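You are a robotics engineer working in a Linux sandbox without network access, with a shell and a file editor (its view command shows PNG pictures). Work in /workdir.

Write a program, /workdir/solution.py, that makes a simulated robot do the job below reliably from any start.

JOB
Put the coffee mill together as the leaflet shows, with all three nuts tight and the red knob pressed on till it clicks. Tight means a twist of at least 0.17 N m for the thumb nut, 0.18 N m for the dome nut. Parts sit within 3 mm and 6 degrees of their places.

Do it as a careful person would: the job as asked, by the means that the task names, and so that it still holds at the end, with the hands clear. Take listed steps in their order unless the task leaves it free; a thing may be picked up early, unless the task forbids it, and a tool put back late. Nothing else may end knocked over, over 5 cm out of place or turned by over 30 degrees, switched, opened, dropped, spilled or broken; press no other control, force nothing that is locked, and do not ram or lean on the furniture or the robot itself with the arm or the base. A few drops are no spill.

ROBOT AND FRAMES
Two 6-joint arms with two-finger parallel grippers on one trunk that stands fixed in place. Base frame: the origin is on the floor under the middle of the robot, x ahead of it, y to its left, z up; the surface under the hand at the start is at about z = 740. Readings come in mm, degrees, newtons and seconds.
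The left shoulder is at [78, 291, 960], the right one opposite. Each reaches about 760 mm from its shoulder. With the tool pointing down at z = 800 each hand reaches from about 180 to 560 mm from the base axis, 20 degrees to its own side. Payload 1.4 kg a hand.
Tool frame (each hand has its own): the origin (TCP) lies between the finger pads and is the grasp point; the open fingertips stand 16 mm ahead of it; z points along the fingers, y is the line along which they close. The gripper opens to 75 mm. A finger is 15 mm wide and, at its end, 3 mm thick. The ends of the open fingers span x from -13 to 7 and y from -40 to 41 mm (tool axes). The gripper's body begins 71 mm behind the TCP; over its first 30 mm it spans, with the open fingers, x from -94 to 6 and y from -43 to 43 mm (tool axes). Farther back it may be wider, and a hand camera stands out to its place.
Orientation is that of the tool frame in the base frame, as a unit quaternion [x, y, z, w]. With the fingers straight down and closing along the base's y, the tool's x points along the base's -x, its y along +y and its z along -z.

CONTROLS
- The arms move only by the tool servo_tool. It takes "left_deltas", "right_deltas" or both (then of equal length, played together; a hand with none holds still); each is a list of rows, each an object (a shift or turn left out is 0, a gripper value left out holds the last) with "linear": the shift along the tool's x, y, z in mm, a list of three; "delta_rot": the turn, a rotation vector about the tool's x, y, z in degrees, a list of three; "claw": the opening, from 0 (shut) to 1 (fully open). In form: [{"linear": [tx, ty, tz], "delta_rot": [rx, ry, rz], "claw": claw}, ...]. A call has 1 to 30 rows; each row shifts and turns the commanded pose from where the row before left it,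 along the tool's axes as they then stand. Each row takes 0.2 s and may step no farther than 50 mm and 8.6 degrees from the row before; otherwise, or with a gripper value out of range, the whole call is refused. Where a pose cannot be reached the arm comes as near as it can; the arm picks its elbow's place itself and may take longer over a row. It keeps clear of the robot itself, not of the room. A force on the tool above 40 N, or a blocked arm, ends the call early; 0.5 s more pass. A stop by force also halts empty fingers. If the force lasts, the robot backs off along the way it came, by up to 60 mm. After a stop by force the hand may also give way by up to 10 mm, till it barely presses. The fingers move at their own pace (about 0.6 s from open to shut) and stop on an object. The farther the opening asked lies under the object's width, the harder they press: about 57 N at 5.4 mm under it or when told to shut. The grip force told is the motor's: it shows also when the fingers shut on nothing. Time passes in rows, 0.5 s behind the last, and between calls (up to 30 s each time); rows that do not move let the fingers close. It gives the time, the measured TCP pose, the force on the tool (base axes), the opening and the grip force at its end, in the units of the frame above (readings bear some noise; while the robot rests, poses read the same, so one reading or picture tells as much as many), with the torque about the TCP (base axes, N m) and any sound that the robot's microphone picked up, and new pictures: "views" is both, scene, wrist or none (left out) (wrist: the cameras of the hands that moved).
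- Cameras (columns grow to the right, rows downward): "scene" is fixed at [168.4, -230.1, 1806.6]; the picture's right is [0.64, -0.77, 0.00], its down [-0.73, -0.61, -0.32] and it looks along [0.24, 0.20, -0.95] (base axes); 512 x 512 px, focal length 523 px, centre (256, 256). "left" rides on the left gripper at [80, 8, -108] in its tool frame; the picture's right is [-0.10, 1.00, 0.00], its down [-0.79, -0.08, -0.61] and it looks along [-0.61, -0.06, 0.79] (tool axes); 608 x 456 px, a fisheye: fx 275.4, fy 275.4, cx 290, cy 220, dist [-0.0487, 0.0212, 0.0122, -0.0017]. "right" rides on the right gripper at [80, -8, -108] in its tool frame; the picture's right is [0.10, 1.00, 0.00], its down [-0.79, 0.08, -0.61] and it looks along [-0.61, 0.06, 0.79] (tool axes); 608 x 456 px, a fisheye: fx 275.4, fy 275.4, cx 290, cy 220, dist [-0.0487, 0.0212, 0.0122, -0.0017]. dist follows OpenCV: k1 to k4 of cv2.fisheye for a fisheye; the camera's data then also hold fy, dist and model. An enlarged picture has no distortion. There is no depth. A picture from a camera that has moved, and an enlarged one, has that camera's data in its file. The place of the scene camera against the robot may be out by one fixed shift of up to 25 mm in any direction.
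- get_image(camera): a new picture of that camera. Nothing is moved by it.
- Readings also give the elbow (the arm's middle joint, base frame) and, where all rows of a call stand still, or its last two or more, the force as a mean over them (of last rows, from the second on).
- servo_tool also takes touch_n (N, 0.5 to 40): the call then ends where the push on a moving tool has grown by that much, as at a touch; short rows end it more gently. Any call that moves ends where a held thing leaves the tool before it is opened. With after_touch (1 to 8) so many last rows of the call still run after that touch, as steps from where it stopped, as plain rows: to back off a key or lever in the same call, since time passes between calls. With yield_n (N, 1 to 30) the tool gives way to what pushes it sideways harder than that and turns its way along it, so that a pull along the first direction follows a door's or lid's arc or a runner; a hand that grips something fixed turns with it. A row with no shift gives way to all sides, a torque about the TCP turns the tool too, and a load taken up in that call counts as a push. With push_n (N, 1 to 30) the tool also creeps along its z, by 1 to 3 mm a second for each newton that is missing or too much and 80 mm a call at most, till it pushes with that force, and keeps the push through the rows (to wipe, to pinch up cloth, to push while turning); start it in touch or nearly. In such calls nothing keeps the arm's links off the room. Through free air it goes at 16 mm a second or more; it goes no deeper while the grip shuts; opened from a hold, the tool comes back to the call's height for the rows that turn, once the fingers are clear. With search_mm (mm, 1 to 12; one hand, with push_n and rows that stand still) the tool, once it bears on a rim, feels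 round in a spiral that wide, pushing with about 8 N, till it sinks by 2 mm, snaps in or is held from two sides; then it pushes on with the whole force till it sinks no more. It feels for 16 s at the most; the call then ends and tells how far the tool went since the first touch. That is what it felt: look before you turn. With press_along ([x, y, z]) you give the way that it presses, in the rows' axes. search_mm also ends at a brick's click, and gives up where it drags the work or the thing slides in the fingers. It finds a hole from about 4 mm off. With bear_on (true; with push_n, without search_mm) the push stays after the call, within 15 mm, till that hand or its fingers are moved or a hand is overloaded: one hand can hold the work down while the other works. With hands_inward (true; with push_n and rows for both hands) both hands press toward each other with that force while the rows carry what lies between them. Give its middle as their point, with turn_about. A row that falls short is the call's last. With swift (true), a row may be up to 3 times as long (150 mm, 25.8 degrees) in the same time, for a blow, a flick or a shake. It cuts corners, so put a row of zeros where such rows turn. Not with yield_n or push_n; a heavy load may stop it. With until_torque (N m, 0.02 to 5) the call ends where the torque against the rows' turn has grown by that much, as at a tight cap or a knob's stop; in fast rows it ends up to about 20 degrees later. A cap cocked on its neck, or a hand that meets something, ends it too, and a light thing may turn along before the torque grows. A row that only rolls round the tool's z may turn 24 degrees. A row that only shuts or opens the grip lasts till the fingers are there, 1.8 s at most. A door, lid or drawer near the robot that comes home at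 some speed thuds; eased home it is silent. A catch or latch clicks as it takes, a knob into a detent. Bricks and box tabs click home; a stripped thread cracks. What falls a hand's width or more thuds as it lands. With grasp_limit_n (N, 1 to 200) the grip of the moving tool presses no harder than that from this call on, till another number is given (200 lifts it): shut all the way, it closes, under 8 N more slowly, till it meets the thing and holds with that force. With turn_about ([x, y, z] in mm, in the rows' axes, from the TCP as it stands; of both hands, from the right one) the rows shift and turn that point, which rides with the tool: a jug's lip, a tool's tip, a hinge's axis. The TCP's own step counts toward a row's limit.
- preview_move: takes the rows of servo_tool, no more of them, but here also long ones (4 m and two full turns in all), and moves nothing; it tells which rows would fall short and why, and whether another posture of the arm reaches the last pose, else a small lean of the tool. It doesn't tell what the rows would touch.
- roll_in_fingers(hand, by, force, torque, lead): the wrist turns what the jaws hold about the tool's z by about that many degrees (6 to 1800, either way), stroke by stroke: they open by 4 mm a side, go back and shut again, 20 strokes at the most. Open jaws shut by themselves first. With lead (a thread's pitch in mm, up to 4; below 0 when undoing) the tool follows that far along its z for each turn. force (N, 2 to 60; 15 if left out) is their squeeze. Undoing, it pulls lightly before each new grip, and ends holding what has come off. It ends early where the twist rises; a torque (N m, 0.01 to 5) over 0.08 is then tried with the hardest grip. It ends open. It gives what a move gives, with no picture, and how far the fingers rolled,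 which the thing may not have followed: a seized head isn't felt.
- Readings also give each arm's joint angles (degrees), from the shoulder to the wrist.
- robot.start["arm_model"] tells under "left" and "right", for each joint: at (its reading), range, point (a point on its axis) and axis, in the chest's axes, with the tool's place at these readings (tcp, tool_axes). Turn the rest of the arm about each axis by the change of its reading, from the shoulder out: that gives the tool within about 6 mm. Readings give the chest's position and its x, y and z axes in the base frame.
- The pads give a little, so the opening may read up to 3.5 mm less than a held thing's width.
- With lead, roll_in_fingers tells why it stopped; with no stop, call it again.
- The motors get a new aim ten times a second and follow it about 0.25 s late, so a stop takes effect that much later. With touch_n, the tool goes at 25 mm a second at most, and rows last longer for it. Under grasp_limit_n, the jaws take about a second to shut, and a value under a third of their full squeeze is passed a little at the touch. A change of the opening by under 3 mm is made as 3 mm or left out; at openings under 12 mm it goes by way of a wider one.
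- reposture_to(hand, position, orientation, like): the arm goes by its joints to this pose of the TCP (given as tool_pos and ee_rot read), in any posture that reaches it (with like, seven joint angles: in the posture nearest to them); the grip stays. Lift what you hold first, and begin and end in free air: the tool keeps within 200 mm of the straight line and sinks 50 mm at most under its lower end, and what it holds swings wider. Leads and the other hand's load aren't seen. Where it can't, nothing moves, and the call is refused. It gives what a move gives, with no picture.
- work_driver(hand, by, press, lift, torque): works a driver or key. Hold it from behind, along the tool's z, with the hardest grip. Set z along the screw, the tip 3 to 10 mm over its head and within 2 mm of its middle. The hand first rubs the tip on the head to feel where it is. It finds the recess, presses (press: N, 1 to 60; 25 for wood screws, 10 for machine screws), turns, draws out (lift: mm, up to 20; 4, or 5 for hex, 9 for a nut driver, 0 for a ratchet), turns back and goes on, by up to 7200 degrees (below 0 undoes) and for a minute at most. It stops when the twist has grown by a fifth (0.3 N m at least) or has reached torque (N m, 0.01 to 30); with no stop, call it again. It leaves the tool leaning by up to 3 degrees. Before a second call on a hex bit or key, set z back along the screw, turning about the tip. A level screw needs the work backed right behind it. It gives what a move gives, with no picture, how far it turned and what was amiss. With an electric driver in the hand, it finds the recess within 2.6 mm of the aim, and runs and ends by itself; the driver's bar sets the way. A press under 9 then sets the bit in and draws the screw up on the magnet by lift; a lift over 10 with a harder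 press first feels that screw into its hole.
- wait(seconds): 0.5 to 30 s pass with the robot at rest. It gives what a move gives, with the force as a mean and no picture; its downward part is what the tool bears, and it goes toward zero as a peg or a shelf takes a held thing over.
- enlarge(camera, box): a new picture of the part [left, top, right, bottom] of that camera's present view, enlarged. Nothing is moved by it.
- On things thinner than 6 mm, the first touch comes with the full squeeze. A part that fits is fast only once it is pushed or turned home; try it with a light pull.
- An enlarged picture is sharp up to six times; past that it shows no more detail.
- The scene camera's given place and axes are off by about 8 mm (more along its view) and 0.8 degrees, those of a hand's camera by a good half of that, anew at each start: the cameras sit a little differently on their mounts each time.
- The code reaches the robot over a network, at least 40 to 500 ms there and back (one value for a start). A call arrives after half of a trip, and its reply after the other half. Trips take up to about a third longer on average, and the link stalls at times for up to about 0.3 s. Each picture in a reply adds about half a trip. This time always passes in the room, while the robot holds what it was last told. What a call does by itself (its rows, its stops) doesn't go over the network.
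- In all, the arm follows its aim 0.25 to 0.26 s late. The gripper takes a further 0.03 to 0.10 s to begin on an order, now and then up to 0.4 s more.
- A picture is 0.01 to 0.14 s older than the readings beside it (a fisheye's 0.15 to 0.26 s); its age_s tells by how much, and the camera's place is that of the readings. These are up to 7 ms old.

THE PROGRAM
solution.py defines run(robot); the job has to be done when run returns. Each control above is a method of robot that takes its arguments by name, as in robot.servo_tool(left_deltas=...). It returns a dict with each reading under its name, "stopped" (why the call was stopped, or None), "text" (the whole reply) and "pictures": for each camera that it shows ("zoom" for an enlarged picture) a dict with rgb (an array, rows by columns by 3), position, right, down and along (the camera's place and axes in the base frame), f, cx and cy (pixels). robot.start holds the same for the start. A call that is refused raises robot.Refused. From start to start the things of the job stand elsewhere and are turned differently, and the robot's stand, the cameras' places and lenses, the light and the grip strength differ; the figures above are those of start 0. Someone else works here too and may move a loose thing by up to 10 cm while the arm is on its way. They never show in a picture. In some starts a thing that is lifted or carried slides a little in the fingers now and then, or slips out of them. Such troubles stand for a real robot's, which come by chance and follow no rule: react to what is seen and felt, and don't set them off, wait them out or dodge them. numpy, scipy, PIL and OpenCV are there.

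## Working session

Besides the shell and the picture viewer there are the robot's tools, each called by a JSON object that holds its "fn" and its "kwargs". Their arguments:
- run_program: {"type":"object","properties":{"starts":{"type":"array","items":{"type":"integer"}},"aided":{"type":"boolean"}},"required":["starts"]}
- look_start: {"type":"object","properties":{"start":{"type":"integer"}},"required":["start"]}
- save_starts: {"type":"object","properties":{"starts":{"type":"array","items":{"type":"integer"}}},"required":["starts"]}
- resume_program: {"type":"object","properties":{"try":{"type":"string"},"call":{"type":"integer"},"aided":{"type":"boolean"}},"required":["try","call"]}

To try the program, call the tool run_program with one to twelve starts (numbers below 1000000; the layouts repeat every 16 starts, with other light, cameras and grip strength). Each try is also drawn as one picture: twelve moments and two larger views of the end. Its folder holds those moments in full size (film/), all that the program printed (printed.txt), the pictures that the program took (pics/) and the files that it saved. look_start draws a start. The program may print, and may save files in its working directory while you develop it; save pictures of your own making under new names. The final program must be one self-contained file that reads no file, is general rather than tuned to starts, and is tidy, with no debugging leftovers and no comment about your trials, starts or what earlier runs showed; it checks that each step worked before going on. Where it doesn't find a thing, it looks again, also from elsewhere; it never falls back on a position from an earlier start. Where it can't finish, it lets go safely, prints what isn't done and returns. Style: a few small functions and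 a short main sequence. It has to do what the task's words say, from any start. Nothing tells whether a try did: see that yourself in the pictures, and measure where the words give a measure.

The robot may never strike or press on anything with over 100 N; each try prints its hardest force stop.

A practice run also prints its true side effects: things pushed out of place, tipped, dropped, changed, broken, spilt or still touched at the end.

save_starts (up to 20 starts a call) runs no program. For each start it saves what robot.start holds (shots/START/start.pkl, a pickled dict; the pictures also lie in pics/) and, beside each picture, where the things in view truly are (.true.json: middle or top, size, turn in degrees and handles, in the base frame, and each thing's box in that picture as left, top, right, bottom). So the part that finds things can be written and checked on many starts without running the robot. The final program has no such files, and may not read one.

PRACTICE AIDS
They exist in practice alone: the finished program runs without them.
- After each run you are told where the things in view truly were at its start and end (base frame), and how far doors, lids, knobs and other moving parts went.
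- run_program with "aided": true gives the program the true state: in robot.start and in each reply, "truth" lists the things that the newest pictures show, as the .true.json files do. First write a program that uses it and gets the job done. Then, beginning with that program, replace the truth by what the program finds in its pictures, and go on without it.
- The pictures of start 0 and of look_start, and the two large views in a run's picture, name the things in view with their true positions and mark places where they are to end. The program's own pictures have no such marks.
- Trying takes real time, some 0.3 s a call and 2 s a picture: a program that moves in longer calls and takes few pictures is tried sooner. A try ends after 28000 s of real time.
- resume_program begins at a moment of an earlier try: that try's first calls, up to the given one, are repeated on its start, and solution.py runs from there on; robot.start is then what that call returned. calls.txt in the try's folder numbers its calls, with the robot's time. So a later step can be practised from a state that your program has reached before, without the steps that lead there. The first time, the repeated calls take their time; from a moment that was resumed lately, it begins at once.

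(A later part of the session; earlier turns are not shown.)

```bash
cd /workdir; cat src/h_finding.py; cat dev/dev.py dev/rep.py dev/l.sh dev/v.sh dev/build.py
```

```text
# ---------------------------------------------------------------- what lies where

POSTS = ((0, 330), (35, 330), (70, 330), (40, 200))
CELL = 2.5
GRID = np.dstack(np.meshgrid(np.arange(120, 820, CELL), np.arange(-600, 600, CELL), [MAT + 3], indexing="ij"))
# kind: half the width of its footprint, its tint against the mat's, the leans at which it can rest
LOOKS = {
    "drawer": (46, (-0.3, 0.13), (0, 90, -90, 180)), "hopper": (29, (-0.45, 0.18), (0, 77, 180)),
    "crank": (10, (-0.14, -0.16), (0, 90, -90, 180)), "lid": (33, (-0.7, 0.32), (0, 148, 180)),
    "ring burr": (20, (-0.04, -0.07), (0, 90, 180)), "spindle": (14, (-0.08, -0.01), (0, 96)),
    "knob": (13, (-1.07, -0.04), (78, 0, 180)), "collar": (16, (-0.13, -0.14), (0, 90)),
    "thumb nut": (12, (-0.35, 0.63), (0, 90, 180)), "dome nut": (12, (-0.08, -0.05), (0, 90, 165)),
    "bush": (9, (-0.15, -0.07), (0, 90, 180)), "block": (30, (-0.35, 0.25), (0,)),
}
PERIODS = {"drawer": 360, "crank": 360, "hopper": 180, "ring burr": 180, "block": 90}


def disc(diameter):
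    return cv2.getStructuringElement(cv2.MORPH_ELLIPSE, (int(diameter) | 1,) * 2)


def depth_of(mask):
    """How far each cell lies inside a mask, in mm."""
    return CELL * cv2.distanceTransform(mask.astype(np.uint8), cv2.DIST_L2, 5)


def cells(points):
    index = np.round((points[..., :2] - GRID[0, 0, :2]) / CELL).astype(int).clip(0, np.array(GRID.shape[:2]) - 1)
    return index[..., 0], index[..., 1]


def footprint(clouds, margin=0):
    """The cells within a margin of the ground that these clouds of points span."""
    mask = np.zeros(GRID.shape[:2], np.uint8)
    for points in clouds:
        cv2.fillConvexPoly(mask, cv2.convexHull(np.column_stack(cells(points)[::-1]).astype(np.int32)), 1)
    return depth_of(mask == 0) <= margin


def ground_tint(views, zone):
    """The commonest tint in a zone."""
    tints = np.vstack([view.tints(GRID[zone][::7]) for view in views])
    some = tints[::len(tints) // 200 + 1]
    return some[(norm(some[:, None] - some, axis=2) < 0.04).sum(0).argmax()]


def looks_bare(view, ground):
    """The cells where a picture shows nothing but smooth ground of this tint."""
    slope = np.hypot(*(cv2.Sobel(view.vivid.mean(2), -1, *way) for way in ((1, 0), (0, 1))))
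    bare = ((norm(tint(view.vivid) - ground, axis=2) < 0.075) & (slope < 0.19)).astype(np.uint8)
    bare = cv2.morphologyEx(bare, cv2.MORPH_OPEN, disc(11 if view.dist is None else 5))
    return cv2.remap(bare, view.project(GRID).astype(np.float32), None, cv2.INTER_NEAREST) > 0


def bare_votes(bench, views):
    """In how many of the pictures each cell shows the bare mat."""
    around = abs(norm(GRID - bench.case.pose[:3, 3], axis=2) - 150) < 40
    for arm in bench.arms:
        arm.mat_tint = ground_tint([view for view in views if view.arm is arm], around)
    return np.sum([looks_bare(view, view.arm.mat_tint) for view in views], 0, np.uint8)


def leaflet(bare):
    """The leaning sheet behind which no mat shows."""
    options = []
    for yaw in range(-30, 31, 2):
        points = apply(turn(z=-yaw), GRID[bare & (depth_of(bare) < 4)])
        for y in range(-600, 600, 5):
            front = np.sort(points[abs(points[:, 1] - y) < 205, 0])[-8:-7]
            options += [turn(z=yaw) @ shift(x, y, MAT) for x in front]
    sides = np.percentile(GRID[bare][:, 1], (3, 97)) + (150, -150)
    pose = min((pose for pose in options if sides[0] < pose[1, 3] < sides[1]), key=lambda pose: pose[0, 3])
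    return Thing("leaflet", pose, Shape().solid([(x, y, z) for x, z in ((0, 0), (-4, 8), (130, 268), (195, 0))
                                                 for y in (-215, 215)]))


def note_surroundings(bench, views, bare):
    """Notes the mat's bounds, the leaflet, the trunk's edge and that things may lie beside the mat."""
    rows, columns = (np.flatnonzero(bare.sum(axis) > 25)[[0, -1]] for axis in (1, 0))
    bench.bounds = GRID[rows, columns, :2]
    kerb = Shape().block((100, 800), (-150, 150), (0, 50))
    bench.things += [leaflet(bare), Thing("kerb", on_mat(0, bench.bounds[1, 1] + 165), kerb)]
    bench.trunk.put(max((fit(views, SLAB_EDGE, shift(x), within((9, 0.1, 0.1), 0.01), 4) for x in range(-30, 31, 10)),
                        key=lambda result: result[1])[0])
    log("surroundings", bench.bounds.ravel(), bench.things[-2].pose[:2, 3], bench.trunk.pose[0, 3])


def spots(taken, zone):
    """The widest places of the footprints."""
    depth = cv2.GaussianBlur(depth_of(cv2.morphologyEx(taken.astype(np.uint8), cv2.MORPH_CLOSE, disc(3))), (0, 0), 1)
    peaks = zone & (depth >= cv2.dilate(depth, disc(9))) & (depth > 6) & (depth < 65)
    found = []
    for half, x, y in sorted(zip(depth[peaks], *GRID[peaks].T[:2]), reverse=True):
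        if all(np.hypot(x - place[0], y - place[1]) > max(size, 15) for place, size in found):
            found.append((np.array([x, y, MAT]), half))
    return [place for place, _ in found]


def resting(kind, place, yaw=0, tip=0):
    """The pose of a part that lies with its middle over a place, tipped by so much."""
    pose = turn(z=yaw) @ turn(x=tip) @ frame(-SHAPES[kind].middle())
    return frame(place) @ shift(z=-apply(pose, SHAPES[kind].skin)[:, 2].min()) @ pose


def guesses(kind, place, tip):
    period = PERIODS.get(kind, 360 if tip % 180 else 1)
    step = np.clip(400 / SHAPES[kind].radius(), 6, 20) if period > 1 else 1
    return [resting(kind, place, yaw, tip) for yaw in np.arange(0, period, step)]


def lying(pose):
    """What is known of a thing that lies on a level surface: its height and its lean."""
    return within((15, 15, 1.5), (0.6, 0.6, 20), inv(pose))


def slid(view, shape, guess, reach, slack, others):
    """Sweeps a guess over the picture, keeping its height."""
    score, pose = view.sweep(shape, guess, reach, slack, others)
    sight = apply(pose, shape.middle()) - view.camera[:3, 3]
    return score, frame(sight / sight[2] * (guess[2, 3] - pose[2, 3])) @ pose


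def likeness(view, kind, pose, others):
    """How well the colours inside a part's outline suit it."""
    shape, eye = SHAPES[kind], view.camera[:3, 3]
    points = apply(pose, shape.middle() + 0.9 * (shape.skin - shape.middle()))
    tints = view.tints(points[~hidden(points, eye, others + view.screens)]) - view.arm.mat_tint
    if len(tints) < 0.3 * len(points):
        return -1
    return -0.8 * max(0, norm(np.median(tints, axis=0) - LOOKS[kind][1]) - 0.12)


def fit_lying(view, shape, guess, reach, others):
    """Fits a lying part near a guess; gives its pose and the share of its edges that were found."""
    swept = guess
    for _ in range(3):
        swept = slid(view, shape, swept, reach, 0.8, others)[1]
    return max((fit([view], shape, pose, lying(pose), 1.2, others)[:2] for pose in (swept, guess)), key=lambda result: result[1])


def recognise(view, place, kind, tips, reach, others):
    """Fits a kind of part near a place; gives the best score and the thing."""
    shape, results = SHAPES[kind], []
    reach = max(reach, shape.radius() - LOOKS[kind][0] + 10)
    for tip in tips:
        swept = sorted((slid(view, shape, guess, reach, 1.5, others) for guess in guesses(kind, place, tip)),
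                       key=lambda result: -result[0])
        for _, pose in swept[:4]:
            pose, found = fit_lying(view, shape, fit([view], shape, pose, lying(pose), 2.5, others)[0], 14, others)
            results.append((found + likeness(view, kind, pose, others) - 0.04 * (tip != tips[0]), Thing(kind, pose)))
    return max(results, key=lambda result: result[0])


def missing(bench):
    return {kind for kind in LOOKS if len(bench.named(kind)) < max(1, KIT.count(kind))}


def inspect(bench, place, reach, tipped):
    """Looks closely at a place, twice if in doubt, and notes the missing thing that lies there."""
    kerbs, kinds, scores = bench.named("kerb"), missing(bench), []
    for aside, radius, reach in ((0, 70 + reach, reach), (40, 75, 10)):
        view, others = bench.watch(place, radius, aside=aside), bench.solids(kerbs)
        sightings = [recognise(view, place, kind, LOOKS[kind][2][:3 * tipped + 1], reach, others) for kind in kinds]
        sightings = [(score, thing) for score, thing in sightings if score > 0.45 and bench.case.gap(thing.skin()) > -5
                     and bench.room((thing.skin() + thing.middle()) / 2, kerbs) > 0]
        if not sightings:
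            return
        score, thing = max(sightings, key=lambda sighting: sighting[0])
        log("inspected", thing, view, thing.pose, score, others, place)
        if score > (1.2 - scores[0] if scores else 0.75):
            log("found", thing.kind, score, thing.middle(), lean(thing.pose))
            return bench.things.append(thing)
        kinds, scores = [thing.kind for _, thing in sightings], [score]
        place = np.r_[thing.middle()[:2], place[2]]


def hiding_places(bench, unknown, near):
    """Where a part may be that shows no footprint of its own, the nearest places first."""
    share = cv2.blur((unknown & bench.inside((0, -150))).astype(np.float32), (21, 21))[20::20, ::20]
    places = [place - (0, 0, 3) for place in GRID[20::20, ::20][share > 0.1] if bench.room(place[None], bench.named("kerb")) > 6]
    places += [*apply(bench.case.pose, [(45, -45, TOP), (-45, 45, TOP)])]
    return sorted(places, key=lambda place: norm(place[:2] - near[:2]) + 2 * abs(place[1] - place[1].clip(*bench.bounds[:, 1])))


def survey(bench, near=None):
    """Looks over the whole mat, and finds the parts that are not known or not where they were."""
    views = []
    for arm, post in product(bench.arms, POSTS):
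        bench.travel(arm, lookout(arm, *post))
        views.append(arm.look())
    votes = bare_votes(bench, views)
    bare = votes > 0
    if bench.bounds is None:
        note_surroundings(bench, views, bare)
    for part in bench.loose():
        if bare[cells(part.skin())].mean() > 0.7:
            bench.things.remove(part)

    def unknown(clear, margin):
        return ~clear & ~footprint([thing.skin() for thing in bench.things if thing.kind in SHAPES], margin)

    def search(places, reach, tipped):
        for place in places:
            if missing(bench) - ({"block"} if tipped else set()) and bench.room(place[None] + (0, 0, 2), bench.named("kerb")) > 6:
                inspect(bench, place, reach, tipped)

    for clear, margin in ((bare, 4), (votes > 0.35 * cv2.dilate(votes, disc(15)), 25)):
        places = spots(unknown(clear, margin), bench.inside(5))
        search(sorted(places, key=lambda place: place[1] > bench.case.pose[1, 3]), 25, near is not None)
    search(hiding_places(bench, unknown(bare, 4), bench.case.middle() if near is None else near)[:30], 40, True)
"""development harness: counts calls, logs views, saves states"""
import sys,os,pickle,time,subprocess
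os.environ['OMP_NUM_THREADS']=os.environ['OPENBLAS_NUM_THREADS']='1'
sys.path.insert(0,'/workdir/dev')
if 'runs' not in os.getcwd(): subprocess.run([sys.executable,'/workdir/dev/build.py'])
import mill
from mill import *
cv2.setNumThreads(1)
np.set_printoptions(precision=2,suppress=True,linewidth=220)
class Proxy:
    def __init__(s,robot): s.robot=robot; s.start=robot.start; s.n=0; s.Refused=robot.Refused; s.truth={}; s.see(robot.start)
    def see(s,r):
        for t in r.get('truth') or []: s.truth.setdefault(t['name'],{})[0 if t['name']!='thumb nut' else tuple(t['centre'])]=t
    def __getattr__(s,k):
        if k.startswith('__') or k=='robot': raise AttributeError(k)
        def f(**kw):
            r=getattr(s.robot,k)(**kw); s.n+=1; s.see(r); s.last=r; return r
        return f
    def __getstate__(s): return dict(n=s.n,truth=s.truth,start=None)
    def __setstate__(s,d): s.__dict__.update(d)
def _vstate(s):
    d=dict(s.__dict__); d['rgb']=cv2.imencode('.png',d['rgb'])[1]; d.pop('vivid'); d['grains']={}; d['copies']={}; return d
def _vset(s,d):
    View.__init__(s,dict(rgb=cv2.imdecode(d.pop('rgb'),1),f=0,cx=0,cy=0),None); s.__dict__.update(d)
View.__getstate__=_vstate; View.__setstate__=_vset
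def save(name,obj): pickle.dump(obj,open(name+'.pkl','wb'))
def load(path): return pickle.load(open(path,'rb'))
def draw(v,shape,T,others=(),im=None):
    if im is None: im=(255*(v.rgb[:,:,::-1]/255.)**.7).astype(np.uint8).copy()
    P,u,n=v.edges(shape,T,others)
    if len(u):
        e,w=v.match(u,n,2)
        for p,ee,ww in zip(u,e,w): cv2.circle(im,tuple((p*16).astype(int)),12,(0,255,0) if abs(ee)<1.5 and ww>.3 else(255,0,255),-1,cv2.LINE_AA,4)
    return im
def plain(v): return (255*(v.rgb[::-1,::-1,::-1]/255.)**.7).astype(np.uint8).copy()
NAMES={'case':'mill case','drawer':'grounds drawer','spindle':'burr spindle','ring burr':'ring burr','hopper':'copper hopper','bush':'bearing bush','lid':'hopper lid','collar':'notched collar','crank':'mill crank','thumb nut':'thumb nut','dome nut':'dome nut','knob':'crank knob'}
def true_pose(name,t): return on_mat(*t['centre'][:2],t['yaw'])@shift(*{'drawer':(0,-39),'crank':(-41,0)}.get(name,(0,0)))
def _tstate(s):
    d=dict(s.__dict__)
    if s.kind in SHAPES: d['shape']=None
    return d
def _tset(s,d):
    s.__dict__.update(dict(seat=None,astray=False)|d)
    if s.shape is None: s.shape=SHAPES[s.kind]
Thing.__getstate__=_tstate; Thing.__setstate__=_tset
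ROBOT=[None]; COUNT=[0]
def _log(tag,*a):
    n=ROBOT[0].n if ROBOT[0] else 0
    if tag=='joints':
        r=a[0].reply; sd=a[0].side
        if ROBOT[0]: open('joints.txt','a').write(' '.join('%.3f'%x for x in [n,r.get('clock',0),SIDES[sd],*a[0].joints,*a[0].order,*r[sd+'_contact_force'],*r[sd+'_ft_torque'],a[0].width])+'\n')
    elif tag=='done':
        if ROBOT[0]: mark(str(sum(t.fitted for t in a[1].things)),a[1]); print('== done',a[0],'clock',ROBOT[0].last.get('clock'))
    elif tag=='mishap':
        tb=traceback.extract_tb(a[0].__traceback__); say(f'[{n}] !!',a[0],'<'+' '.join(f.name for f in tb[2:])+'>')
        if not isinstance(a[0],Failed): print(traceback.format_exc())
    elif len(a)>1 and isinstance(a[1],View):
        part,v,T,found,others=a[:5]; COUNT[0]+=1
        d=untwist(inv(part.pose@frame(part.shape.middle()))@T@frame(part.shape.middle()))
        print(f'[{n}] {tag} {part.kind} #{COUNT[0]} found {found:.2f} moved {np.round(d,1)} at {np.round(T[:3,3],1)} lean {lean(T):.1f}',*a[5:])
        if ROBOT[0]:
            os.makedirs('v',exist_ok=True); cv2.imwrite(f'v/{COUNT[0]:03d}.jpg',draw(v,part.shape,T,others)[::-1,::-1])
    else: print(f'[{n}] {tag}',*[np.round(x,2) if isinstance(x,(float,np.ndarray)) else x for x in a])
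mill.log=log=_log
def begin(robot,state=None):
    """returns proxy and bench; state: path of a checkpoint"""
    robot=Proxy(robot); ROBOT[0]=robot; sys.stdout=open('log.txt','a',buffering=1)
    if state is None: return robot,None
    robot.n,b=load('/workdir/runs/'+state+'.pkl')
    for a in b.arms: a.robot=robot; a.__dict__.update(dict(haven=None,bound_for=None,shunned=[],clicks=0)|a.__dict__); a.reply=robot.start
    b.__dict__.setdefault('last_seen',b.case.middle()); b.mishaps=0
    for t in b.named('trunk'): t.shape=TRUNK
    return robot,b
def mark(name,b): save(name,(ROBOT[0].n,b)); print('== checkpoint',name,ROBOT[0].n)
def peek(name,arm,place=None,radius=0):
    v=arm.look(place,radius); os.makedirs('v',exist_ok=True); cv2.imwrite(f'v/{name}.jpg',plain(v)); return v
def _astate(s):
    d=dict(s.__dict__); d['reply']=None; d['lens']={k:(v if k!='rgb' else np.zeros((456,608,3),np.uint8)[:456]) for k,v in d['lens'].items()}; return d
Arm.__getstate__=_astate
import traceback
def attempt(f,*a,**k):
    try: f(*a,**k); return True
    except Exception as e: print('!!',traceback.format_exc()); say('!!',ROBOT[0].n,repr(e)); return False
def brief(r,side): return {k:v for k,v in r.items() if k not in('text','pictures','truth') and not k.startswith(('chest','left' if side=='right' else 'right')) and 'elbow' not in k}
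START=int(os.getcwd().split('start')[-1]) if 'start' in os.getcwd() else -1
def say(*a): print(*a); print(*a,file=sys.__stdout__)

def full(robot):
    robot,_=begin(robot); _s=mill.survey; first=[1]
    def survey(b,*a):
        _s(b,*a)
        if first: first.pop(); mark('0',b); missing(b) and say('missing',missing(b))
    mill.survey=survey
    _note=Arm.note
    def note(s,r):
        _note(s,r)
        if r.get('heard'): print(f'[{robot.n}] SOUND',r['heard'])
    Arm.note=note
    attempt(mill.run,robot); say(open('log.txt').read().strip().split('\n')[-1][:100] if 0 else [l for l in open('log.txt') if l.startswith(('Stopped','The mill'))],'cpu',round(time.process_time()))
"""rebuilds the views of a run from its pictures"""
from dev import *
import glob,json
def picture(f):
    d=json.load(open(f[:-4]+'.json')); d['rgb']=cv2.imread(f)[:,:,::-1].copy(); return d
def views(run,arms,upto=10**9,since=0):
    run='/workdir/runs/'+run
    calls=[int(l.split()[0]) for l in open(run+'/calls.txt') if l.split()[-1] in('get_image','enlarge')]
    pics=sorted([f for f in glob.glob(run+'/pics/*.png') if not os.path.basename(f).startswith('000')],key=lambda f:int(os.path.basename(f).split('_')[0]))
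    J=np.loadtxt(run+'/joints.txt',ndmin=2); calls=calls[len(calls)-len(pics):] if len(calls)>len(pics) else calls
    out={}; k=0
    for n,f in zip(calls,pics):
        if n>upto: break
        while k<len(J) and J[k,0]<n:
            a=arms[int(J[k,2]<0)]; a.track(J[k,3:9]); a.width=J[k,21]; k+=1
        if n<since: continue
        p=picture(f); a=min(arms,key=lambda a:norm(apply(forward(a.side,a.joints),a.mount[:3,3])-p['position']))
        v=View(p,a.camera(),hand_shape(round(a.width)).placed(a.pose)); v.arm,v.joints,v.flank=a,a.joints,a.flank; out[n]=v
    return out
def show(ims,cols=4,scale=.6):
    import m; m.montage([np.ascontiguousarray(i[::-1,::-1]) for i in ims],'/workdir/dev/m.png',cols,scale)
#!/bin/bash
# l.sh RUN from to: compact log
awk -v a=$2 -v b=$3 '{ if (match($0,/^\[[0-9]+\]/)) n=substr($0,2,RLENGTH-2)+0; if (n>=a && n<=b) print }' /workdir/runs/$1/log.txt | grep -v -E "route|^  File|^    |Traceback|^$" | sed -E 's/\[ +/[/g; s/ +/ /g; s/ \]/]/g; s/\. / /g; s/\.\]/]/g; s/found //; s/moved /d/' | cut -c1-${W:-150}
#!/bin/bash
# v.sh COLS SCALE [run dir] [names...]: montage of logged overlays
d=${3:-$(ls -d /workdir/runs/* | tail -1)}; [ -d "$d" ] || d=$(ls -d /workdir/runs/$3* | tail -1)
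c=$1; s=$2; shift; shift; shift
if [ $# -gt 0 ]; then f=""; for n in "$@"; do f="$f $(ls $d/v/$n.jpg)"; done; else f=$(ls $d/v/*.jpg); fi
python /workdir/dev/m.py $c $s $f
import glob,sys,re
src='\n\n'.join(open(f).read().rstrip('\n')+'\n' for f in sorted(glob.glob('/workdir/src/*.py')))
open('/workdir/dev/mill.py','w').write(src+'\n\ndef log(*a): pass\n')
if len(sys.argv)>1: open('/workdir/solution.py','w').write(re.sub(r'(?m)^ *log\(.*\n','',src))
```

```bash
cd /workdir; cat src/i_handling.py
```

```text
# ---------------------------------------------------------------- taking hold and letting go

ROUND, ALONG, ACROSS = range(0, 360, 15), (0, 180), (90, 270)
# kind: where it is pinched, how far the fingertips go past that, its width there, the hand's headings on it
GRIPS = {
    "case": [((0, y, 96), 4, 45, ALONG) for y in (-44.3, 44.3)] + [((x, 0, 96), 4, 45, ACROSS) for x in (-44.3, 44.3)],
    "drawer": [((x, -3.8, 38), 8, 8, ALONG) for x in (-20, 20)] + [((x, 48, 31), 8, 5, ACROSS) for x in (-40.6, 40.6)]
    + [((0, 103, 31), 8, 5, ALONG)],
    "spindle": [((0, 0, 63), 5, 10, ROUND), ((0, 0, 46), 6, 10, ()), ((0, 0, 80), 4, 10, ())],
    "ring burr": [((0, 0, 18), 3.5, 42, ROUND)],
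    "hopper": [((0, 0, 40), 7, 66, ROUND)], "thumb nut": [((0, 0, 8.7), 4.7, 24, ROUND)],
    "bush": [((0, 0, 19), 6, 21, ROUND)], "lid": [((0, 0, 9.5), 4, 30, ROUND)],
    "collar": [((0, 0, 4.5), 3, 34, ROUND)],
    "crank": [((0, 0, 6), 4, 22, (0, 160, 180, 200))] + [((x, 0, 4), 3, 12, ALONG) for x in (30, 58)]
    + [((82, 0, 18), 7, 6, range(0, 360, 30))],
    "dome nut": [((0, 0, 5), 3.5, 26, ROUND)], "knob": [((0, 0, 27), 9, 28, ROUND)],
}
WEIGHTS = {"case": 8.5, "drawer": 1.0, "hopper": 0.7, "spindle": 0.5, "crank": 0.4}
TILTS = (0, 8, 16, 24, 32, 40, 48, -8, -16)
TIPPING_TILTS = (-36, -30, -24, 42, 48, 54)
SPARE, SPINDLE_TIP = 14, 192


class Lost(Failed):
    """A part is not where it should be."""

    def __init__(self, part, why):
        super().__init__(f"the {part.kind} {why}")
        part.astray = True


def pinching(place, yaw, tilt):
    """The tool pose whose fingertips reach down to a place."""
    forward_by = np.clip(tilt / 10, -3.5, 3.5)
    corner = (6.5 - abs(forward_by)) * abs(np.sin(np.radians(tilt)))
    return above(pointing(place, yaw, tilt) @ shift(-forward_by, 0, -16), corner)


def upright(pose):
    return lean(pose) < 20


def slant(hand):
    """How far the fingers are from pointing down."""
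    return 180 - lean(hand)


def hover(part):
    """The way up from a part to where the fingers are clear of it and of the spindle."""
    on_spindle = part.mounted() and norm(part.local[:2, 3]) < 20
    return np.array([0, 0, 70 if part.kind == "spindle" else max(40, (SPINDLE_TIP + 12 - part.local[2, 3]) * on_spindle)])


def opening_for(kind, width):
    """How wide the fingers are on their way to a part; the spindle topples at a touch."""
    return min(OPEN, width + SPARE * (2.2 if kind == "spindle" else 1))


class Grip:
    """A hand's pose on a part."""

    def __init__(self, arm, pose, width, kind=None):
        self.arm, self.pose, self.width, self.opening = arm, pose, width, opening_for(kind, width)

    def ease(self, bench, pose, way, but):
        """How well the open hand gets to the part at a pose, coming along a way; at 0 it can't."""
        hands = [frame(way * share) @ pose @ self.pose for share in (0, 0.4, 1)]
        if any(leeway(inverse(self.arm.side, above(hand, -15))) < -10 for hand in hands[::2]):
            return 0
        skin = gripper(self.opening).skin
        height = apply(hands[0], skin)[:, 2] - MAT - np.where(skin[:, 2] < -20, 6, -4)
        if height.min() < 0:
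            return 0
        postures = [self.arm.solve(hand) for hand in hands[::2]]
        spare = min(map(leeway, postures)) - 2
        if spare < 0:
            return 0
        room = min([bench.room(apply(hand, skin), but) for hand in hands]
                   + [self.arm.off_trunk(joints, self.opening) for joints in postures]) - 2
        failures = sum(norm(untwist(inv(shunned) @ hands[-1])) < 25 for shunned in self.arm.shunned)
        return np.clip(min(spare / 12, room / 6, height.min() / 4), 0, 1) ** 0.5 * (1 - slant(hands[0]) / 100) / (1 + failures)


def grips(bench, part, pose, tilts=TILTS):
    """The grips that a part's own shape leaves free when it lies at a pose."""
    floor = apply(pose, part.shape.skin)[:, 2].min() + 1.5
    for site, depth, width, yaws in GRIPS[part.kind]:
        place = apply(pose, site) - (0, 0, depth)
        place[2] = max(place[2], floor)
        along, yaws = (pose[:3, 0], yaws) if abs(pose[2, 2]) > 0.7 else (pose[:3, 2], ALONG)
        skin = gripper(opening_for(part.kind, width)).skin
        for yaw, tilt in product(yaws, tilts):
            hand = inv(pose) @ pinching(place, heading(along) + yaw, tilt)
            if part.kind == "case" or gap(apply(hand, skin[skin[:, 2] > -60]), part.shape.solids) > 1:
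                yield from (Grip(arm, hand, width, part.kind) for arm in bench.arms)


def rated(bench, part, pose, candidates):
    """The grips that serve at a pose, the easiest first."""
    pairs = [(grip.ease(bench, pose, hover(part), [part, *bench.carried(part)]), grip) for grip in candidates]
    return sorted((pair for pair in pairs if pair[0] > 0), key=lambda pair: -pair[0])


def choose(bench, part, pairs, goals, way):
    """The best of the rated grips that also serves at one of the goals, and that goal."""
    def worth(grip, goal):
        roll = wrap(heading((goal @ grip.pose)[:3, 1]) - 90 - bearing(grip.arm, goal[:3, 3]))
        return grip.ease(bench, goal, way, [part, *bench.carried(part)]) * (1 - abs(roll) / 2000)

    best, plan = 0, None
    for ease, grip in pairs if goals else ():
        if ease > best * 1.05:
            there, goal = max(((worth(grip, goal), goal) for goal in goals), key=lambda option: option[0])
            if min(ease, there) > best * 1.05:
                best, plan = min(ease, there), (grip, goal)
    return plan


def free_places(bench, part, toward):
    """Places on the mat with room for a part, those handy for the arms and near a point first."""
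    taken = footprint([thing.skin() for thing in bench.things if thing not in (part, bench.trunk)]) | bench.reserved
    room = depth_of(~taken & bench.inside(0) & (GRID[..., 0] > bench.trunk.pose[0, 3] + 170)) - LOOKS[part.kind][0]
    reach = np.minimum(*(norm(GRID[..., :2] - shoulder(side)[:2], axis=2) for side in SIDES))
    cost = (0.2 * norm(GRID[..., :2] - toward[:2], axis=2) + 2 * (45 - room).clip(0) + 1.5 * (reach - 400).clip(0)
            + 1.5 * (270 - reach).clip(0) + (250 - GRID[..., 0]).clip(0) + 999 * (room < 12))
    for _ in range(16):
        place = GRID.reshape(-1, 3)[cost.argmin()] - (0, 0, 3)
        cost[norm(GRID - place, axis=2) < 35] = np.inf
        yield place


def placings(bench, part, stance, place):
    """The poses with this stance over a place in which a part touches nothing."""
    stance = frame(-apply(stance, part.centre)) @ stance
    stance = shift(z=-apply(stance, part.shape.skin)[:, 2].min()) @ stance
    poses = [frame(place, (0, 0, yaw)) @ stance for yaw in range(0, 360, 20)]
    clouds = (apply(pose, part.shape.skin) for pose in poses)
    return [pose for pose, points in zip(poses, clouds)
            if bench.room(points, [part]) > 12 and not bench.reserved[cells(points)].any()]


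def level(pose):
    """The pose with its small lean taken out."""
    return frame(pose[:3, 3], (0, 0, heading(pose[:3, 0]))) if upright(pose) else pose


def shifting(bench, part, toward, suits=lambda pose: True):
    """A plan to set a part down elsewhere, as it lies, at a pose that suits."""
    if part.carrier in bench.arms:
        pairs = [(1, Grip(part.carrier, inv(part.local), round(part.carrier.width), part.kind))]
    else:
        pairs = rated(bench, part, part.pose, grips(bench, part, part.pose))
    for place in free_places(bench, part, toward) if pairs else ():
        goals = placings(bench, part, level(part.pose), place)
        while plan := choose(bench, part, pairs, goals, hover(part)):
            if suits(plan[1]):
                return plan
            goals = [goal for goal in goals if goal is not plan[1] and (part.kind in PERIODS or not upright(goal))]


def righting(bench, part, pose):
    """A plan to tip a part from a pose toward upright: from upside down onto its side, from there onto its foot."""
    wanted = 0 if lean(pose) < 135 else 90
    pairs = rated(bench, part, pose, grips(bench, part, pose, TIPPING_TILTS))
    for place, (ease, grip) in product(list(free_places(bench, part, pose[:3, 3]))[:5], pairs[:8]):
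        tipped = (frame(turn=(pose @ grip.pose)[:3, 1] * way * (lean(pose) - wanted)) @ pose for way in (1, -1))
        for stance in (stance for stance in tipped if abs(lean(stance) - wanted) < 15):
            plan = choose(bench, part, [(ease, grip)], placings(bench, part, level(stance), place), hover(part))
            if plan:
                return plan


def see_mill(bench, view, but=None):
    """Takes the mill to be where this picture shows it."""
    parts = [part for part in bench.fitted("spindle", "hopper") if part is not but][-1:]
    mill, others = Shape().add(CASE), bench.solids([bench.case, *parts])
    for part in parts:
        mill.add(part.shape, part.local)
    pose, found = refit(view, mill, bench.case.pose, within(4, (0.7, 0.7, 3)), 10, others)
    if found < 0.6:
        pose, found = max((pose, found), see_case(view, bench.case.pose, others, mill)[:2], key=lambda result: result[1])
    log("refit", Thing("mill", bench.case.pose, mill), view, pose, found, others)
    if found < 0.45:
        raise Lost(bench.case, "is not where it was")
    bench.case.put(pose)


def see_held(bench, view, part):
    """Measures how a part sits in the fingers, where it may have slid or turned; tells whether it was seen."""
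    arm, others = part.carrier, bench.solids([part])
    if arm.width < 3:
        raise Lost(part, "has left the fingers")
    pose, found = refit(view, part.shape, part.pose, within(2, (1.5, 1.5, 3)), 8, others)
    if found < 0.8:
        slips = [arm.pose @ frame((0, 0, z), (0, pitch, roll)) @ part.local
                 for z, pitch, roll in product((-3, 0, 3, 6, 10), range(-24, 25, 8), (-10, 0, 10))]
        slipped, score, _ = seek(view, part.shape, slips, 10, within(3, 3), others, 6, 1.2)
        log("slipped", part, view, slipped, score, others)
        if score > found + 0.08:
            pose, found = slipped, score
    log("refit", part, view, pose, found, others)
    if found > 0.4:
        part.seen_at(pose)
    return found > 0.4


def locate(bench, arm, part, reach):
    """Looks at a part before the fingers and notes where it lies."""
    if part.mounted():
        return part.seat.see(arm.look(part.middle(), part.reach + 60), 3)
    view, others = arm.look(part.middle(), part.reach + reach + 8), bench.solids([part, *bench.named("kerb")])
    if part is bench.case:
        return see_mill(bench, view)
    pose, found = fit_lying(view, part.shape, part.pose, reach, others)
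    log("locate", part, view, pose, found, others)
    if found + likeness(view, part.kind, pose, others) < 0.5:
        raise Lost(part, "is not where it was")
    part.seen_at(pose)


def approach(bench, part, grip):
    """Brings the open fingers round a part."""
    arm, clear = grip.arm, hover(part)[2]

    def hand(height):
        return above(part.pose @ grip.pose, height)

    arm.jaws(grip.opening)
    bench.travel(arm, hand(clear))
    arm.resync()
    locate(bench, arm, part, 12)
    arm.move(hand(clear), 2.5)
    arm.move(hand(3))
    locate(bench, arm, part, 5)
    arm.settle(hand(0), 1.2)


def take(bench, part, grip):
    """Takes hold of a part."""
    arm = grip.arm
    approach(bench, part, grip)
    arm.jaws(0)
    log("shut", part.kind, arm.width, untwist(inv(part.pose @ grip.pose) @ arm.pose))
    if not grip.width - 6 < arm.width < grip.width + 3:
        arm.jaws(grip.opening)
        raise Lost(part, "was missed by the fingers")
    part.put(part.pose, arm)
    arm.load = (apply(part.local, part.centre), WEIGHTS.get(part.kind, 0))


def pick_up(bench, part, grip):
    arm, height = grip.arm, hover(part)[2] if part.mounted() else 20
    take(bench, part, grip)
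    arm.move(above(arm.pose, height))
    see_held(bench, arm.look(part.middle(), part.reach + 15), part)


def let_go(arm, part, way, carrier=None):
    pose, arm.load = part.pose, NO_LOAD
    arm.relax()
    arm.jaws(opening_for(part.kind, arm.width))
    part.put(pose, carrier)
    arm.move(frame(way) @ arm.pose)


def set_down(bench, part, goal):
    """Stands a held part on the mat."""
    arm, part.seat = part.carrier, None
    bench.travel(arm, above(goal @ inv(part.local), 25))
    see_held(bench, arm.look(part.middle(), part.reach + 15), part)
    arm.move(above(goal @ inv(part.local), 4))
    arm.settle(above(goal @ inv(part.local), 4), 1.5, part.local[:3, 3], (0.3, 0.3, 0.7, 1, 1, 0.1))
    arm.move(above(goal @ inv(part.local), -2))
    let_go(arm, part, hover(part))
    part.put(goal)
    locate(bench, arm, part, 12)


def make_room(bench, part):
    """Moves the nearest neighbour of a part that no grip serves for."""
    for neighbour in sorted(bench.loose(), key=lambda thing: norm(thing.middle() - part.middle())):
        if neighbour is not part and neighbour.gap(part.skin()) < 40:
            if plan := shifting(bench, neighbour, neighbour.middle()):
                return carry(bench, neighbour, plan)


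def carry(bench, part, plan):
    """Picks a part up, unless it is held, and sets it down as planned."""
    if plan is None:
        if part.carrier is None:
            make_room(bench, part)
        raise Failed(f"no grip serves for the {part.kind}")
    grip, goal = plan
    log("carry", part.kind, grip.arm.side, slant(part.pose @ grip.pose), slant(goal @ grip.pose), goal[:3, 3], lean(goal))
    if part.carrier is not grip.arm:
        pick_up(bench, part, grip)
    set_down(bench, part, goal)


def fetch(bench, part, goals, way, usable):
    """Picks a part up by a grip that serves at one of the goals, shifting or righting it first if need be."""
    def direct(pose):
        tilts = TILTS if upright(pose) else TIPPING_TILTS
        return choose(bench, part, rated(bench, part, pose, filter(usable, grips(bench, part, pose, tilts))), goals, way)

    def onward(pose):
        return direct(pose) or not upright(pose) and righting(bench, part, pose)

    for _ in range(6):
        plan = direct(part.pose)
        if plan:
            log("fetch", part.kind, plan[0].arm.side, slant(part.pose @ plan[0].pose))
            pick_up(bench, part, plan[0])
            return plan[1]
        toward = goals[0][:3, 3]
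        carry(bench, part, onward(part.pose) or shifting(bench, part, toward, onward) or shifting(bench, part, toward))
    raise Failed(f"the {part.kind} can't be got hold of the right way")
```

```bash
cd /workdir; cat src/j_fitting.py src/k_screwing.py
```

```text
# ---------------------------------------------------------------- fitting the parts

# kind: what it is fitted to, its seat's height on that, the heights over the seat at which it meets something,
# how much its turn matters
SEATS = {
    "drawer": ("case", 13.8, [105.6], 0.8), "spindle": ("case", 79, [11], 0), "ring burr": ("case", 90, [10], 0.4),
    "hopper": ("case", 100, [60, 12], 1), "thumb nut": ("case", 102.5, [9.5], 0),
    "bush": ("spindle", 54.5, [58.5, 8.5], 0), "lid": ("spindle", 68, [14], 0), "collar": ("spindle", 82, [31], 0),
    "crank": ("spindle", 93, [20], 0.25), "dome nut": ("spindle", 104.6, [8.4], 0), "knob": ("crank", 8.2, [17.4], 0),
}
DRAWER_LEFT_OUT, HUB = 42, (0, 0, 5.3)


def drooping(pose):
    """The ways a crank can hang on its square."""
    return [pose @ about(HUB, (0, droop, 0)) for droop in (0, 3, 6)]


def sagging(pose, out):
    """The ways the drawer can hang when it is so far out."""
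    return [pose @ about((0, out - 8, 0), (sag, 0, 0)) for sag in (range(0, 14, 2) if out > 40 else [0])]


def see_crank(bench, view):
    """Measures where the crank points and how it hangs, and by its hub where the spindle is."""
    crank, spindle = bench.named("crank")[0], bench.named("spindle")[0]
    clamped, forked = bool(bench.fitted("dome nut")), any(arm.busy for arm in bench.arms)
    others, holds = bench.solids([crank]), hinged(crank.shape, HUB, within(0.8, (0.2, 0.2, 8) if clamped else (1, 2, 8)))

    def poses(angle):
        return drooping(bench.case.pose @ frame((0, 0, 172), (0, 0, angle)))[:1 if clamped else None]

    def fitted(angle):
        return max((fit([view], crank.shape, pose, holds, 1.5, others)[:2] for pose in poses(angle)), key=lambda result: result[1])

    pose, found = fitted(heading(crank.local[:3, 0]))
    if found < 0.7 and not forked:
        angle = max(np.arange(0, 360, 1.5), key=lambda angle: view.sweep(crank.shape, poses(angle)[:2][-1], 0, 2.5, others)[0])
        pose, found = max((pose, found), fitted(angle), key=lambda result: result[1])
    log("base", crank, view, pose, found, others, untwist(inv(poses(heading((inv(bench.case.pose) @ pose)[:3, 0]))[0]) @ pose), heading((inv(bench.case.pose) @ pose)[:3, 0]))
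    if found > 0.4:
        crank.put(pose, bench.case)
        spindle.local = shift(*apply(crank.local, HUB)[:2], 79)
    elif not forked:
        raise Failed("the crank is not to be seen")


def see_spindle(bench, view):
    """Measures how the spindle leans."""
    if bench.fitted("crank"):
        return see_crank(bench, view)
    spindle = bench.named("spindle")[0]
    others, holds = bench.solids([spindle]), hinged(spindle.shape, (0, 0, 10), within(0.3, (0.6, 0.6, 8)))
    pose, found, _ = fit([view], spindle.shape, spindle.pose, holds, 1.0, others)
    log("base", spindle, view, pose, found, others)
    if found > 0.4:
        spindle.put(pose, bench.case)


class Seat:
    """The place on the mill where a part belongs."""

    def __init__(self, bench, part, place):
        base, level, self.entries, self.keyed = SEATS[part.kind]
        self.bench, self.part, self.base = bench, part, bench.named(base)[0]
        self.local, self.axis = shift(*place, level), turn(x=90 * (part.kind == "drawer"))
        self.clear = self.entries[0] + (20 if part.kind == "drawer" else 12)
        if part.kind != "spindle" and not any(place):
            self.clear = 12 + SPINDLE_TIP + MAT - self.pose()[2, 3]

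    def pose(self, height=0, x=0, y=0, yaw=0):
        """The part's pose so far from the seat."""
        return self.base.pose @ self.local @ self.axis @ frame((x, y, height), (0, 0, yaw)) @ inv(self.axis)

    def miss(self):
        return untwist(inv(self.pose() @ self.axis) @ self.part.pose @ self.axis)

    def reached(self):
        """Tells whether the part was last seen on the seat."""
        miss = self.miss()
        return self.part.mounted() and norm(miss[:2]) < 3 and abs(miss[2]) < 4 and norm(miss[3:5]) < 9

    def centre_on(self, base):
        """Puts the seat on the axis of another part."""
        local = inv(base.pose) @ self.pose()
        self.base, self.local = base, frame((0, 0, local[2, 3]), (0, 0, heading(local[:3, 0])))

    def find(self, view):
        """Takes the seat to be where this picture shows it."""
        see_mill(self.bench, view, self.part)
        if self.base.kind in ("spindle", "crank"):
            see_spindle(self.bench, view)

    def see(self, view, span, enough=0.6):
        """Finds the part on its way to the seat, within a span of where it was."""
        part, bench, miss = self.part, self.bench, self.miss()
        self.find(view)
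        holds = hinged(part.shape, (0, 0, 0), within((0.7, 0.7, 3), 0.7 if part.kind == "drawer" else (2, 2, 5), self.axis))
        others, was = bench.solids([part]), np.clip(miss[2], 0, self.clear)
        heights = np.arange(max(0, was - span), min(was + span, self.clear), 2)
        guesses = [self.pose(height, yaw=miss[5]) for height in heights]
        if part.kind == "crank":
            guesses = [pose for guess in guesses for pose in drooping(guess)[::2]]
        if part.kind == "drawer":
            guesses = [pose for height in heights for pose in sagging(self.pose(height), height)]
        pose, found, _ = max((fit([view], part.shape, guess, holds, 1.5, others) for guess in guesses),
                             key=lambda result: result[1])
        log("mounted", part, view, pose, found, others, untwist(inv(self.pose()) @ pose))
        if found < enough:
            raise Lost(part, "is not on the mill")
        part.put(pose, self.base if part.kind == "knob" else bench.case)
        if part.kind == "hopper" and self.reached():
            part.local = frame((*part.local[:2, 3], TOP), (0, 0, heading(part.local[:3, 0])))

    def watch(self, span, enough=0.6, aside=0):
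        """Takes a camera to the seat and looks for the part there."""
        place = apply(self.pose(), self.part.centre * (self.part.kind != "drawer"))
        self.see(self.bench.watch(place, 95, self.bench.carried(self.bench.case), aside), span, enough)


class Fitting:
    """Brings a part to its seat, by pictures that show them both."""

    def __init__(self, bench, part, yaws, place=(0, 0), usable=lambda grip: slant(grip.pose) < 50):
        """Fetches the part and holds it before the seat at this place, turned by one of the yaws."""
        seat, short = Seat(bench, part, place), DRAWER_LEFT_OUT * (part.kind == "drawer")
        goals, before = [seat.pose(short, yaw=yaw) for yaw in yaws], seat.pose()
        goal = fetch(bench, part, goals, (before @ seat.axis)[:3, 2] * (seat.clear - short), usable)
        seat.local = seat.local @ turn(z=heading((inv(before) @ goal)[:3, 0]))
        self.bench, self.part, self.arm, self.seat, part.seat = bench, part, part.carrier, seat, seat
        self.nose, self.weights = np.zeros(3), (1, 1, 0.3, 0.25, 0.25, 0.02 + seat.keyed)
        if part.kind == "drawer":
            self.nose, self.weights = np.array([0, seat.entries[0], 0]), (1, 1, 1, 0.6, 0.6, seat.keyed)
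        bench.travel(self.arm, self.hand(seat.clear))
        self.look()
        self.arm.settle(self.hand(seat.clear), 2)

    def hand(self, *offset):
        """The hand's pose that has the part so far from its seat."""
        return self.seat.pose(*offset) @ inv(self.part.local)

    def height(self):
        return self.seat.miss()[2]

    def look(self):
        view = self.arm.look(apply(self.part.pose, self.nose * 0.6), 80 + 0.4 * norm(self.nose))
        self.seat.find(view)
        if not see_held(self.bench, view, self.part):
            raise Failed(f"the {self.part.kind} is not in the fingers as it was")
        log("miss", self.seat.miss())

    def aim(self, height, tolerance):
        for _ in range(3):
            self.arm.settle(self.hand(height), tolerance, apply(self.part.local, self.nose), self.weights)
            self.look()
            if norm(self.arm.way(self.hand(height), apply(self.part.local, self.nose), self.weights)) < 1.5 * tolerance:
                break

    def lower(self, height, enough, radii=(1, 2, 3)):
        """Goes in toward a height, and feels round if the part catches; tells whether it got far enough."""
        self.arm.move(self.hand(height))
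        for radius in radii:
            log("lower", height, self.seat.miss())
            if self.height() < enough:
                return True
            lightly = max(height, self.height() - 4)
            self.arm.follow([self.arm.solve(self.hand(lightly, radius * np.cos(a), radius * np.sin(a)))
                             for a in np.radians(range(0, 405, 45))] + [self.arm.solve(self.hand(height))])
        log("lower", height, self.seat.miss())
        return self.height() < enough

    def enter(self, entry, depth=7):
        for _ in range(3):
            self.arm.move(self.hand(entry + 4))
            self.aim(entry + 3, 0.6)
            if self.lower(entry - depth, entry - depth / 2):
                return
        raise Failed(f"the {self.part.kind} does not go in")

    def slide(self, height):
        """Slides the part on till it is so far from its seat; tells whether it got there."""
        while self.height() > height + 16 and self.lower(self.height() - 14, self.height() - 10):
            pass
        return self.lower(height - 2, height + 2.5)

    def leave(self):
        """Lets go, draws the fingers clear and looks where the part is."""
        tips = apply(self.arm.pose, (0, 0, 16))[2] - MAT
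        over_spindle = norm(self.arm.pose[:2, 3] - self.bench.case.pose[:2, 3]) < 40
        let_go(self.arm, self.part, (0, 0, max(25, (SPINDLE_TIP + 12 - tips) * over_spindle)), self.bench.case)
        self.seat.see(self.arm.look(self.part.middle(), 40 + max(45, self.part.reach)), 15)


def seated(part):
    return part.seat is not None and part.seat.reached()


def mount(bench, part, yaws=ROUND):
    """Slides a part down to its seat."""
    if not seated(part):
        fitting = Fitting(bench, part, yaws)
        for entry in fitting.seat.entries:
            fitting.enter(entry)
            if part.kind == "bush":
                fitting.seat.centre_on(bench.named("hopper")[0])
                fitting.slide(14)
        fitting.slide(0)
        fitting.leave()
    if not seated(part):
        raise Failed(f"the {part.kind} is not on its seat")
# ---------------------------------------------------------------- screwing

STUDS = ((48, 48), (-48, -48))
PITCHES, LEAD_INS = {"thumb nut": 0.8, "dome nut": 1.0}, {"thumb nut": 2.5, "dome nut": 1.2}
SNUG, TIGHT = 0.15, 0.25  # twists as they are read, with the wrist's own friction in them


def stroke(side, case, stud):
    """By how many degrees an upright hand can turn a thumb nut, between the hopper and its wrist's limit."""
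    out = apply(case, (*stud, 0))[:2] - shoulder(side)[:2]
    aside = abs(wrap(heading(case[:2, :2] @ stud) - heading(out)))
    return min(120, 173 - aside) * (230 < norm(out) < 440)


def threaded(nut):
    """Tells whether a nut was last seen on its thread."""
    return nut.mounted() and nut.seat.miss()[2] < nut.seat.entries[0] - LEAD_INS[nut.kind]


class Screwing:
    """Turns a nut with an upright hand, stroke by stroke."""

    def __init__(self, bench, nut, arm, place):
        """Brings the nut over its thread, or the fingers round it if it is on that."""
        def usable(grip):
            return grip.arm is arm and slant(grip.pose) < 4

        self.bench, self.nut, self.arm, self.width, self.fitting = bench, nut, arm, GRIPS[nut.kind][0][2], None
        if threaded(nut):
            nut.put(nut.seat.pose(nut.seat.miss()[2]), bench.case)
            pairs = rated(bench, nut, nut.pose, filter(usable, grips(bench, nut, nut.pose)))
            if not pairs:
                raise Failed(f"no grip serves for the {nut.kind}")
            approach(bench, nut, pairs[0][1])
            self.grip = pairs[0][1].pose
        else:
            self.fitting = Fitting(bench, nut, ROUND, place, usable)
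            self.grip = inv(nut.local)
        self.seat, self.height, self.angle, self.ends = nut.seat, max(0, nut.seat.miss()[2]), 0, []

    def hand(self, angle, height):
        return self.seat.pose(height, yaw=angle) @ self.grip

    def free_angles(self, way):
        """The angles with room for the hand, as far as it can turn one way."""
        skin = gripper(self.width + 10).skin
        for angle in range(0, 50 * way, way):
            hand = self.hand(angle, 0)
            spare = min(leeway(self.arm.solve(hand)), self.bench.room(apply(hand, skin[skin[:, 2] < 5]), [self.nut]))
            if spare < 1.5:
                break
            if spare > 6:
                yield angle

    def turn_to(self, angle, height, pace=15, **options):
        angles = np.linspace(self.angle, angle, int(abs(angle - self.angle) / pace) + 2)[1:]
        self.angle = angle
        self.arm.follow([self.arm.solve(self.hand(a, height)) for a in angles], swift=pace > 8, **options)

    def turn_back(self):
        self.turn_to(self.ends[0], self.height, 20, width=self.width + 10)

    def turn_on(self, angle, pace, **options):
        """Turns the gripped nut to an angle; gives the twist that is felt, or None if the fingers slip off."""
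        self.height = max(0, self.height - PITCHES[self.nut.kind] * (self.angle - angle) / 360)
        try:
            self.turn_to(angle, self.height, pace, **options)
        except Slipped:
            self.angle -= self.arm.way(self.hand(angle, self.height), (0, 0, 0), 1)[5]
            log("slipped off", self.angle, self.arm.width)
            return None
        log("stroke" if options else "firm", self.arm.reply[self.arm.side + "_ft_torque"][2], self.arm.width, self.arm.way(self.hand(self.angle, self.height), (0, 0, 0), 1))
        return self.arm.reply[self.arm.side + "_ft_torque"][2]

    def see_nut(self):
        """Measures where the mill is and how high the nut stands over its seat."""
        self.arm.resync()
        view = self.arm.look(self.nut.middle(), 85)
        self.seat.find(view)
        others = self.bench.solids([self.nut])
        pose, found, _ = max((fit([view], self.nut.shape, self.seat.pose(height), within((0.5, 0.5, 3), 0.3), 1, others)
                              for height in np.arange(0, self.height + 3, 1.5)), key=lambda result: result[1])
        log("nut", self.nut, view, pose, found, others, untwist(inv(self.seat.pose()) @ pose))
        if found < 0.3:
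            raise Lost(self.nut, "is not on its thread")
        if found > 0.5:
            self.height = max(0, (inv(self.seat.pose()) @ pose)[2, 3])
        self.nut.put(self.seat.pose(self.height), self.bench.case)

    def start(self):
        """Presses the nut on and turns it till the thread has it."""
        entry, lead_in = self.seat.entries[0], LEAD_INS[self.nut.kind]
        for _ in range(3):
            self.turn_to(self.ends[0], entry + 4)
            self.seat.local, self.ends, self.angle = self.seat.local @ turn(z=self.angle), self.ends - self.angle, 0
            self.fitting.aim(entry + 3, 0.6)
            self.grip = inv(self.nut.local)
            self.fitting.lower(entry - lead_in - 3.5, entry - lead_in)
            before = self.seat.miss()[2]
            self.turn_to(self.ends[1], entry - lead_in - 5, 7)
            self.height = self.seat.miss()[2]
            log("started", self.seat.miss())
            if self.height < max(entry - lead_in, min(entry - lead_in + 1.2, before - 0.5)):
                return self.nut.put(self.seat.pose(self.height), self.bench.case)
            self.arm.move(self.hand(self.angle, entry + 4))
        raise Failed(f"the {self.nut.kind} does not take")

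    def run_down(self):
        """Turns the nut with a light grip till it begins to resist or must be down."""
        self.turn_back()
        self.see_nut()
        per_stroke, before = PITCHES[self.nut.kind] * (self.ends[0] - self.ends[1]) / 360, 0
        for count in range(1, int(1.2 * self.height / per_stroke) + 3):
            felt = self.turn_on(self.ends[1], 15, width=self.width - 2.5)
            self.turn_back()
            if felt is None or felt + before > SNUG * 2:
                return
            if count % 4 == 0:
                self.see_nut()
            before = felt

    def tighten(self):
        """Turns the nut slowly with the firmest grip till it keeps resisting."""
        felt = [0] * 16
        for _ in range(16):
            self.see_nut()
            self.arm.settle(self.hand(self.angle, self.height), 1)
            self.arm.jaws(0)
            if self.arm.width < self.width - 8:
                raise Lost(self.nut, "was missed by the fingers")
            last = 0
            while last is not None and self.angle > self.ends[1] + 8:
                last = self.turn_on(max(self.angle - 15, self.ends[1]), 5)
                felt.append(TIGHT + 0.05 if last is None else min(last, TIGHT + 0.1))
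                if np.mean(felt[-4:]) > TIGHT or np.mean(felt[-16:]) > SNUG + 0.03:
                    return
            self.turn_back()
        raise Failed(f"the {self.nut.kind} does not get tight")

    def finish(self):
        """Screws the nut down tight and leaves it."""
        self.seat.find(self.arm.look(self.nut.middle(), 85))
        angles = [*self.free_angles(5), *self.free_angles(-5)] or [0]
        self.ends = np.array([max(angles), min(angles)])
        log("ends", self.ends)
        if self.ends[0] - self.ends[1] < 20:
            raise Failed(f"there is no room to turn the {self.nut.kind}")
        if self.fitting:
            self.start()
        self.run_down()
        self.tighten()
        self.turn_to(self.angle, self.height, width=self.width + 10)
        self.see_nut()
        self.arm.move(above(self.arm.pose, 30))
        if self.height > 4.5:
            raise Failed(f"the {self.nut.kind} is not down")


def screw_thumb_nut(bench, nut):
    bench.named("hopper")[0].seat.watch(3)
    taken = [other.local[:2, 3] for other in bench.fitted("thumb nut")]
    stud = min((stud for stud in STUDS if all(norm(place - stud) > 9 for place in taken)),
               key=lambda stud: norm(apply(bench.case.pose, (*stud, 0)) - nut.middle()))
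    arm = max(bench.arms, key=lambda arm: stroke(arm.side, bench.case.pose, stud))
    Screwing(bench, nut, arm, stud).finish()
```

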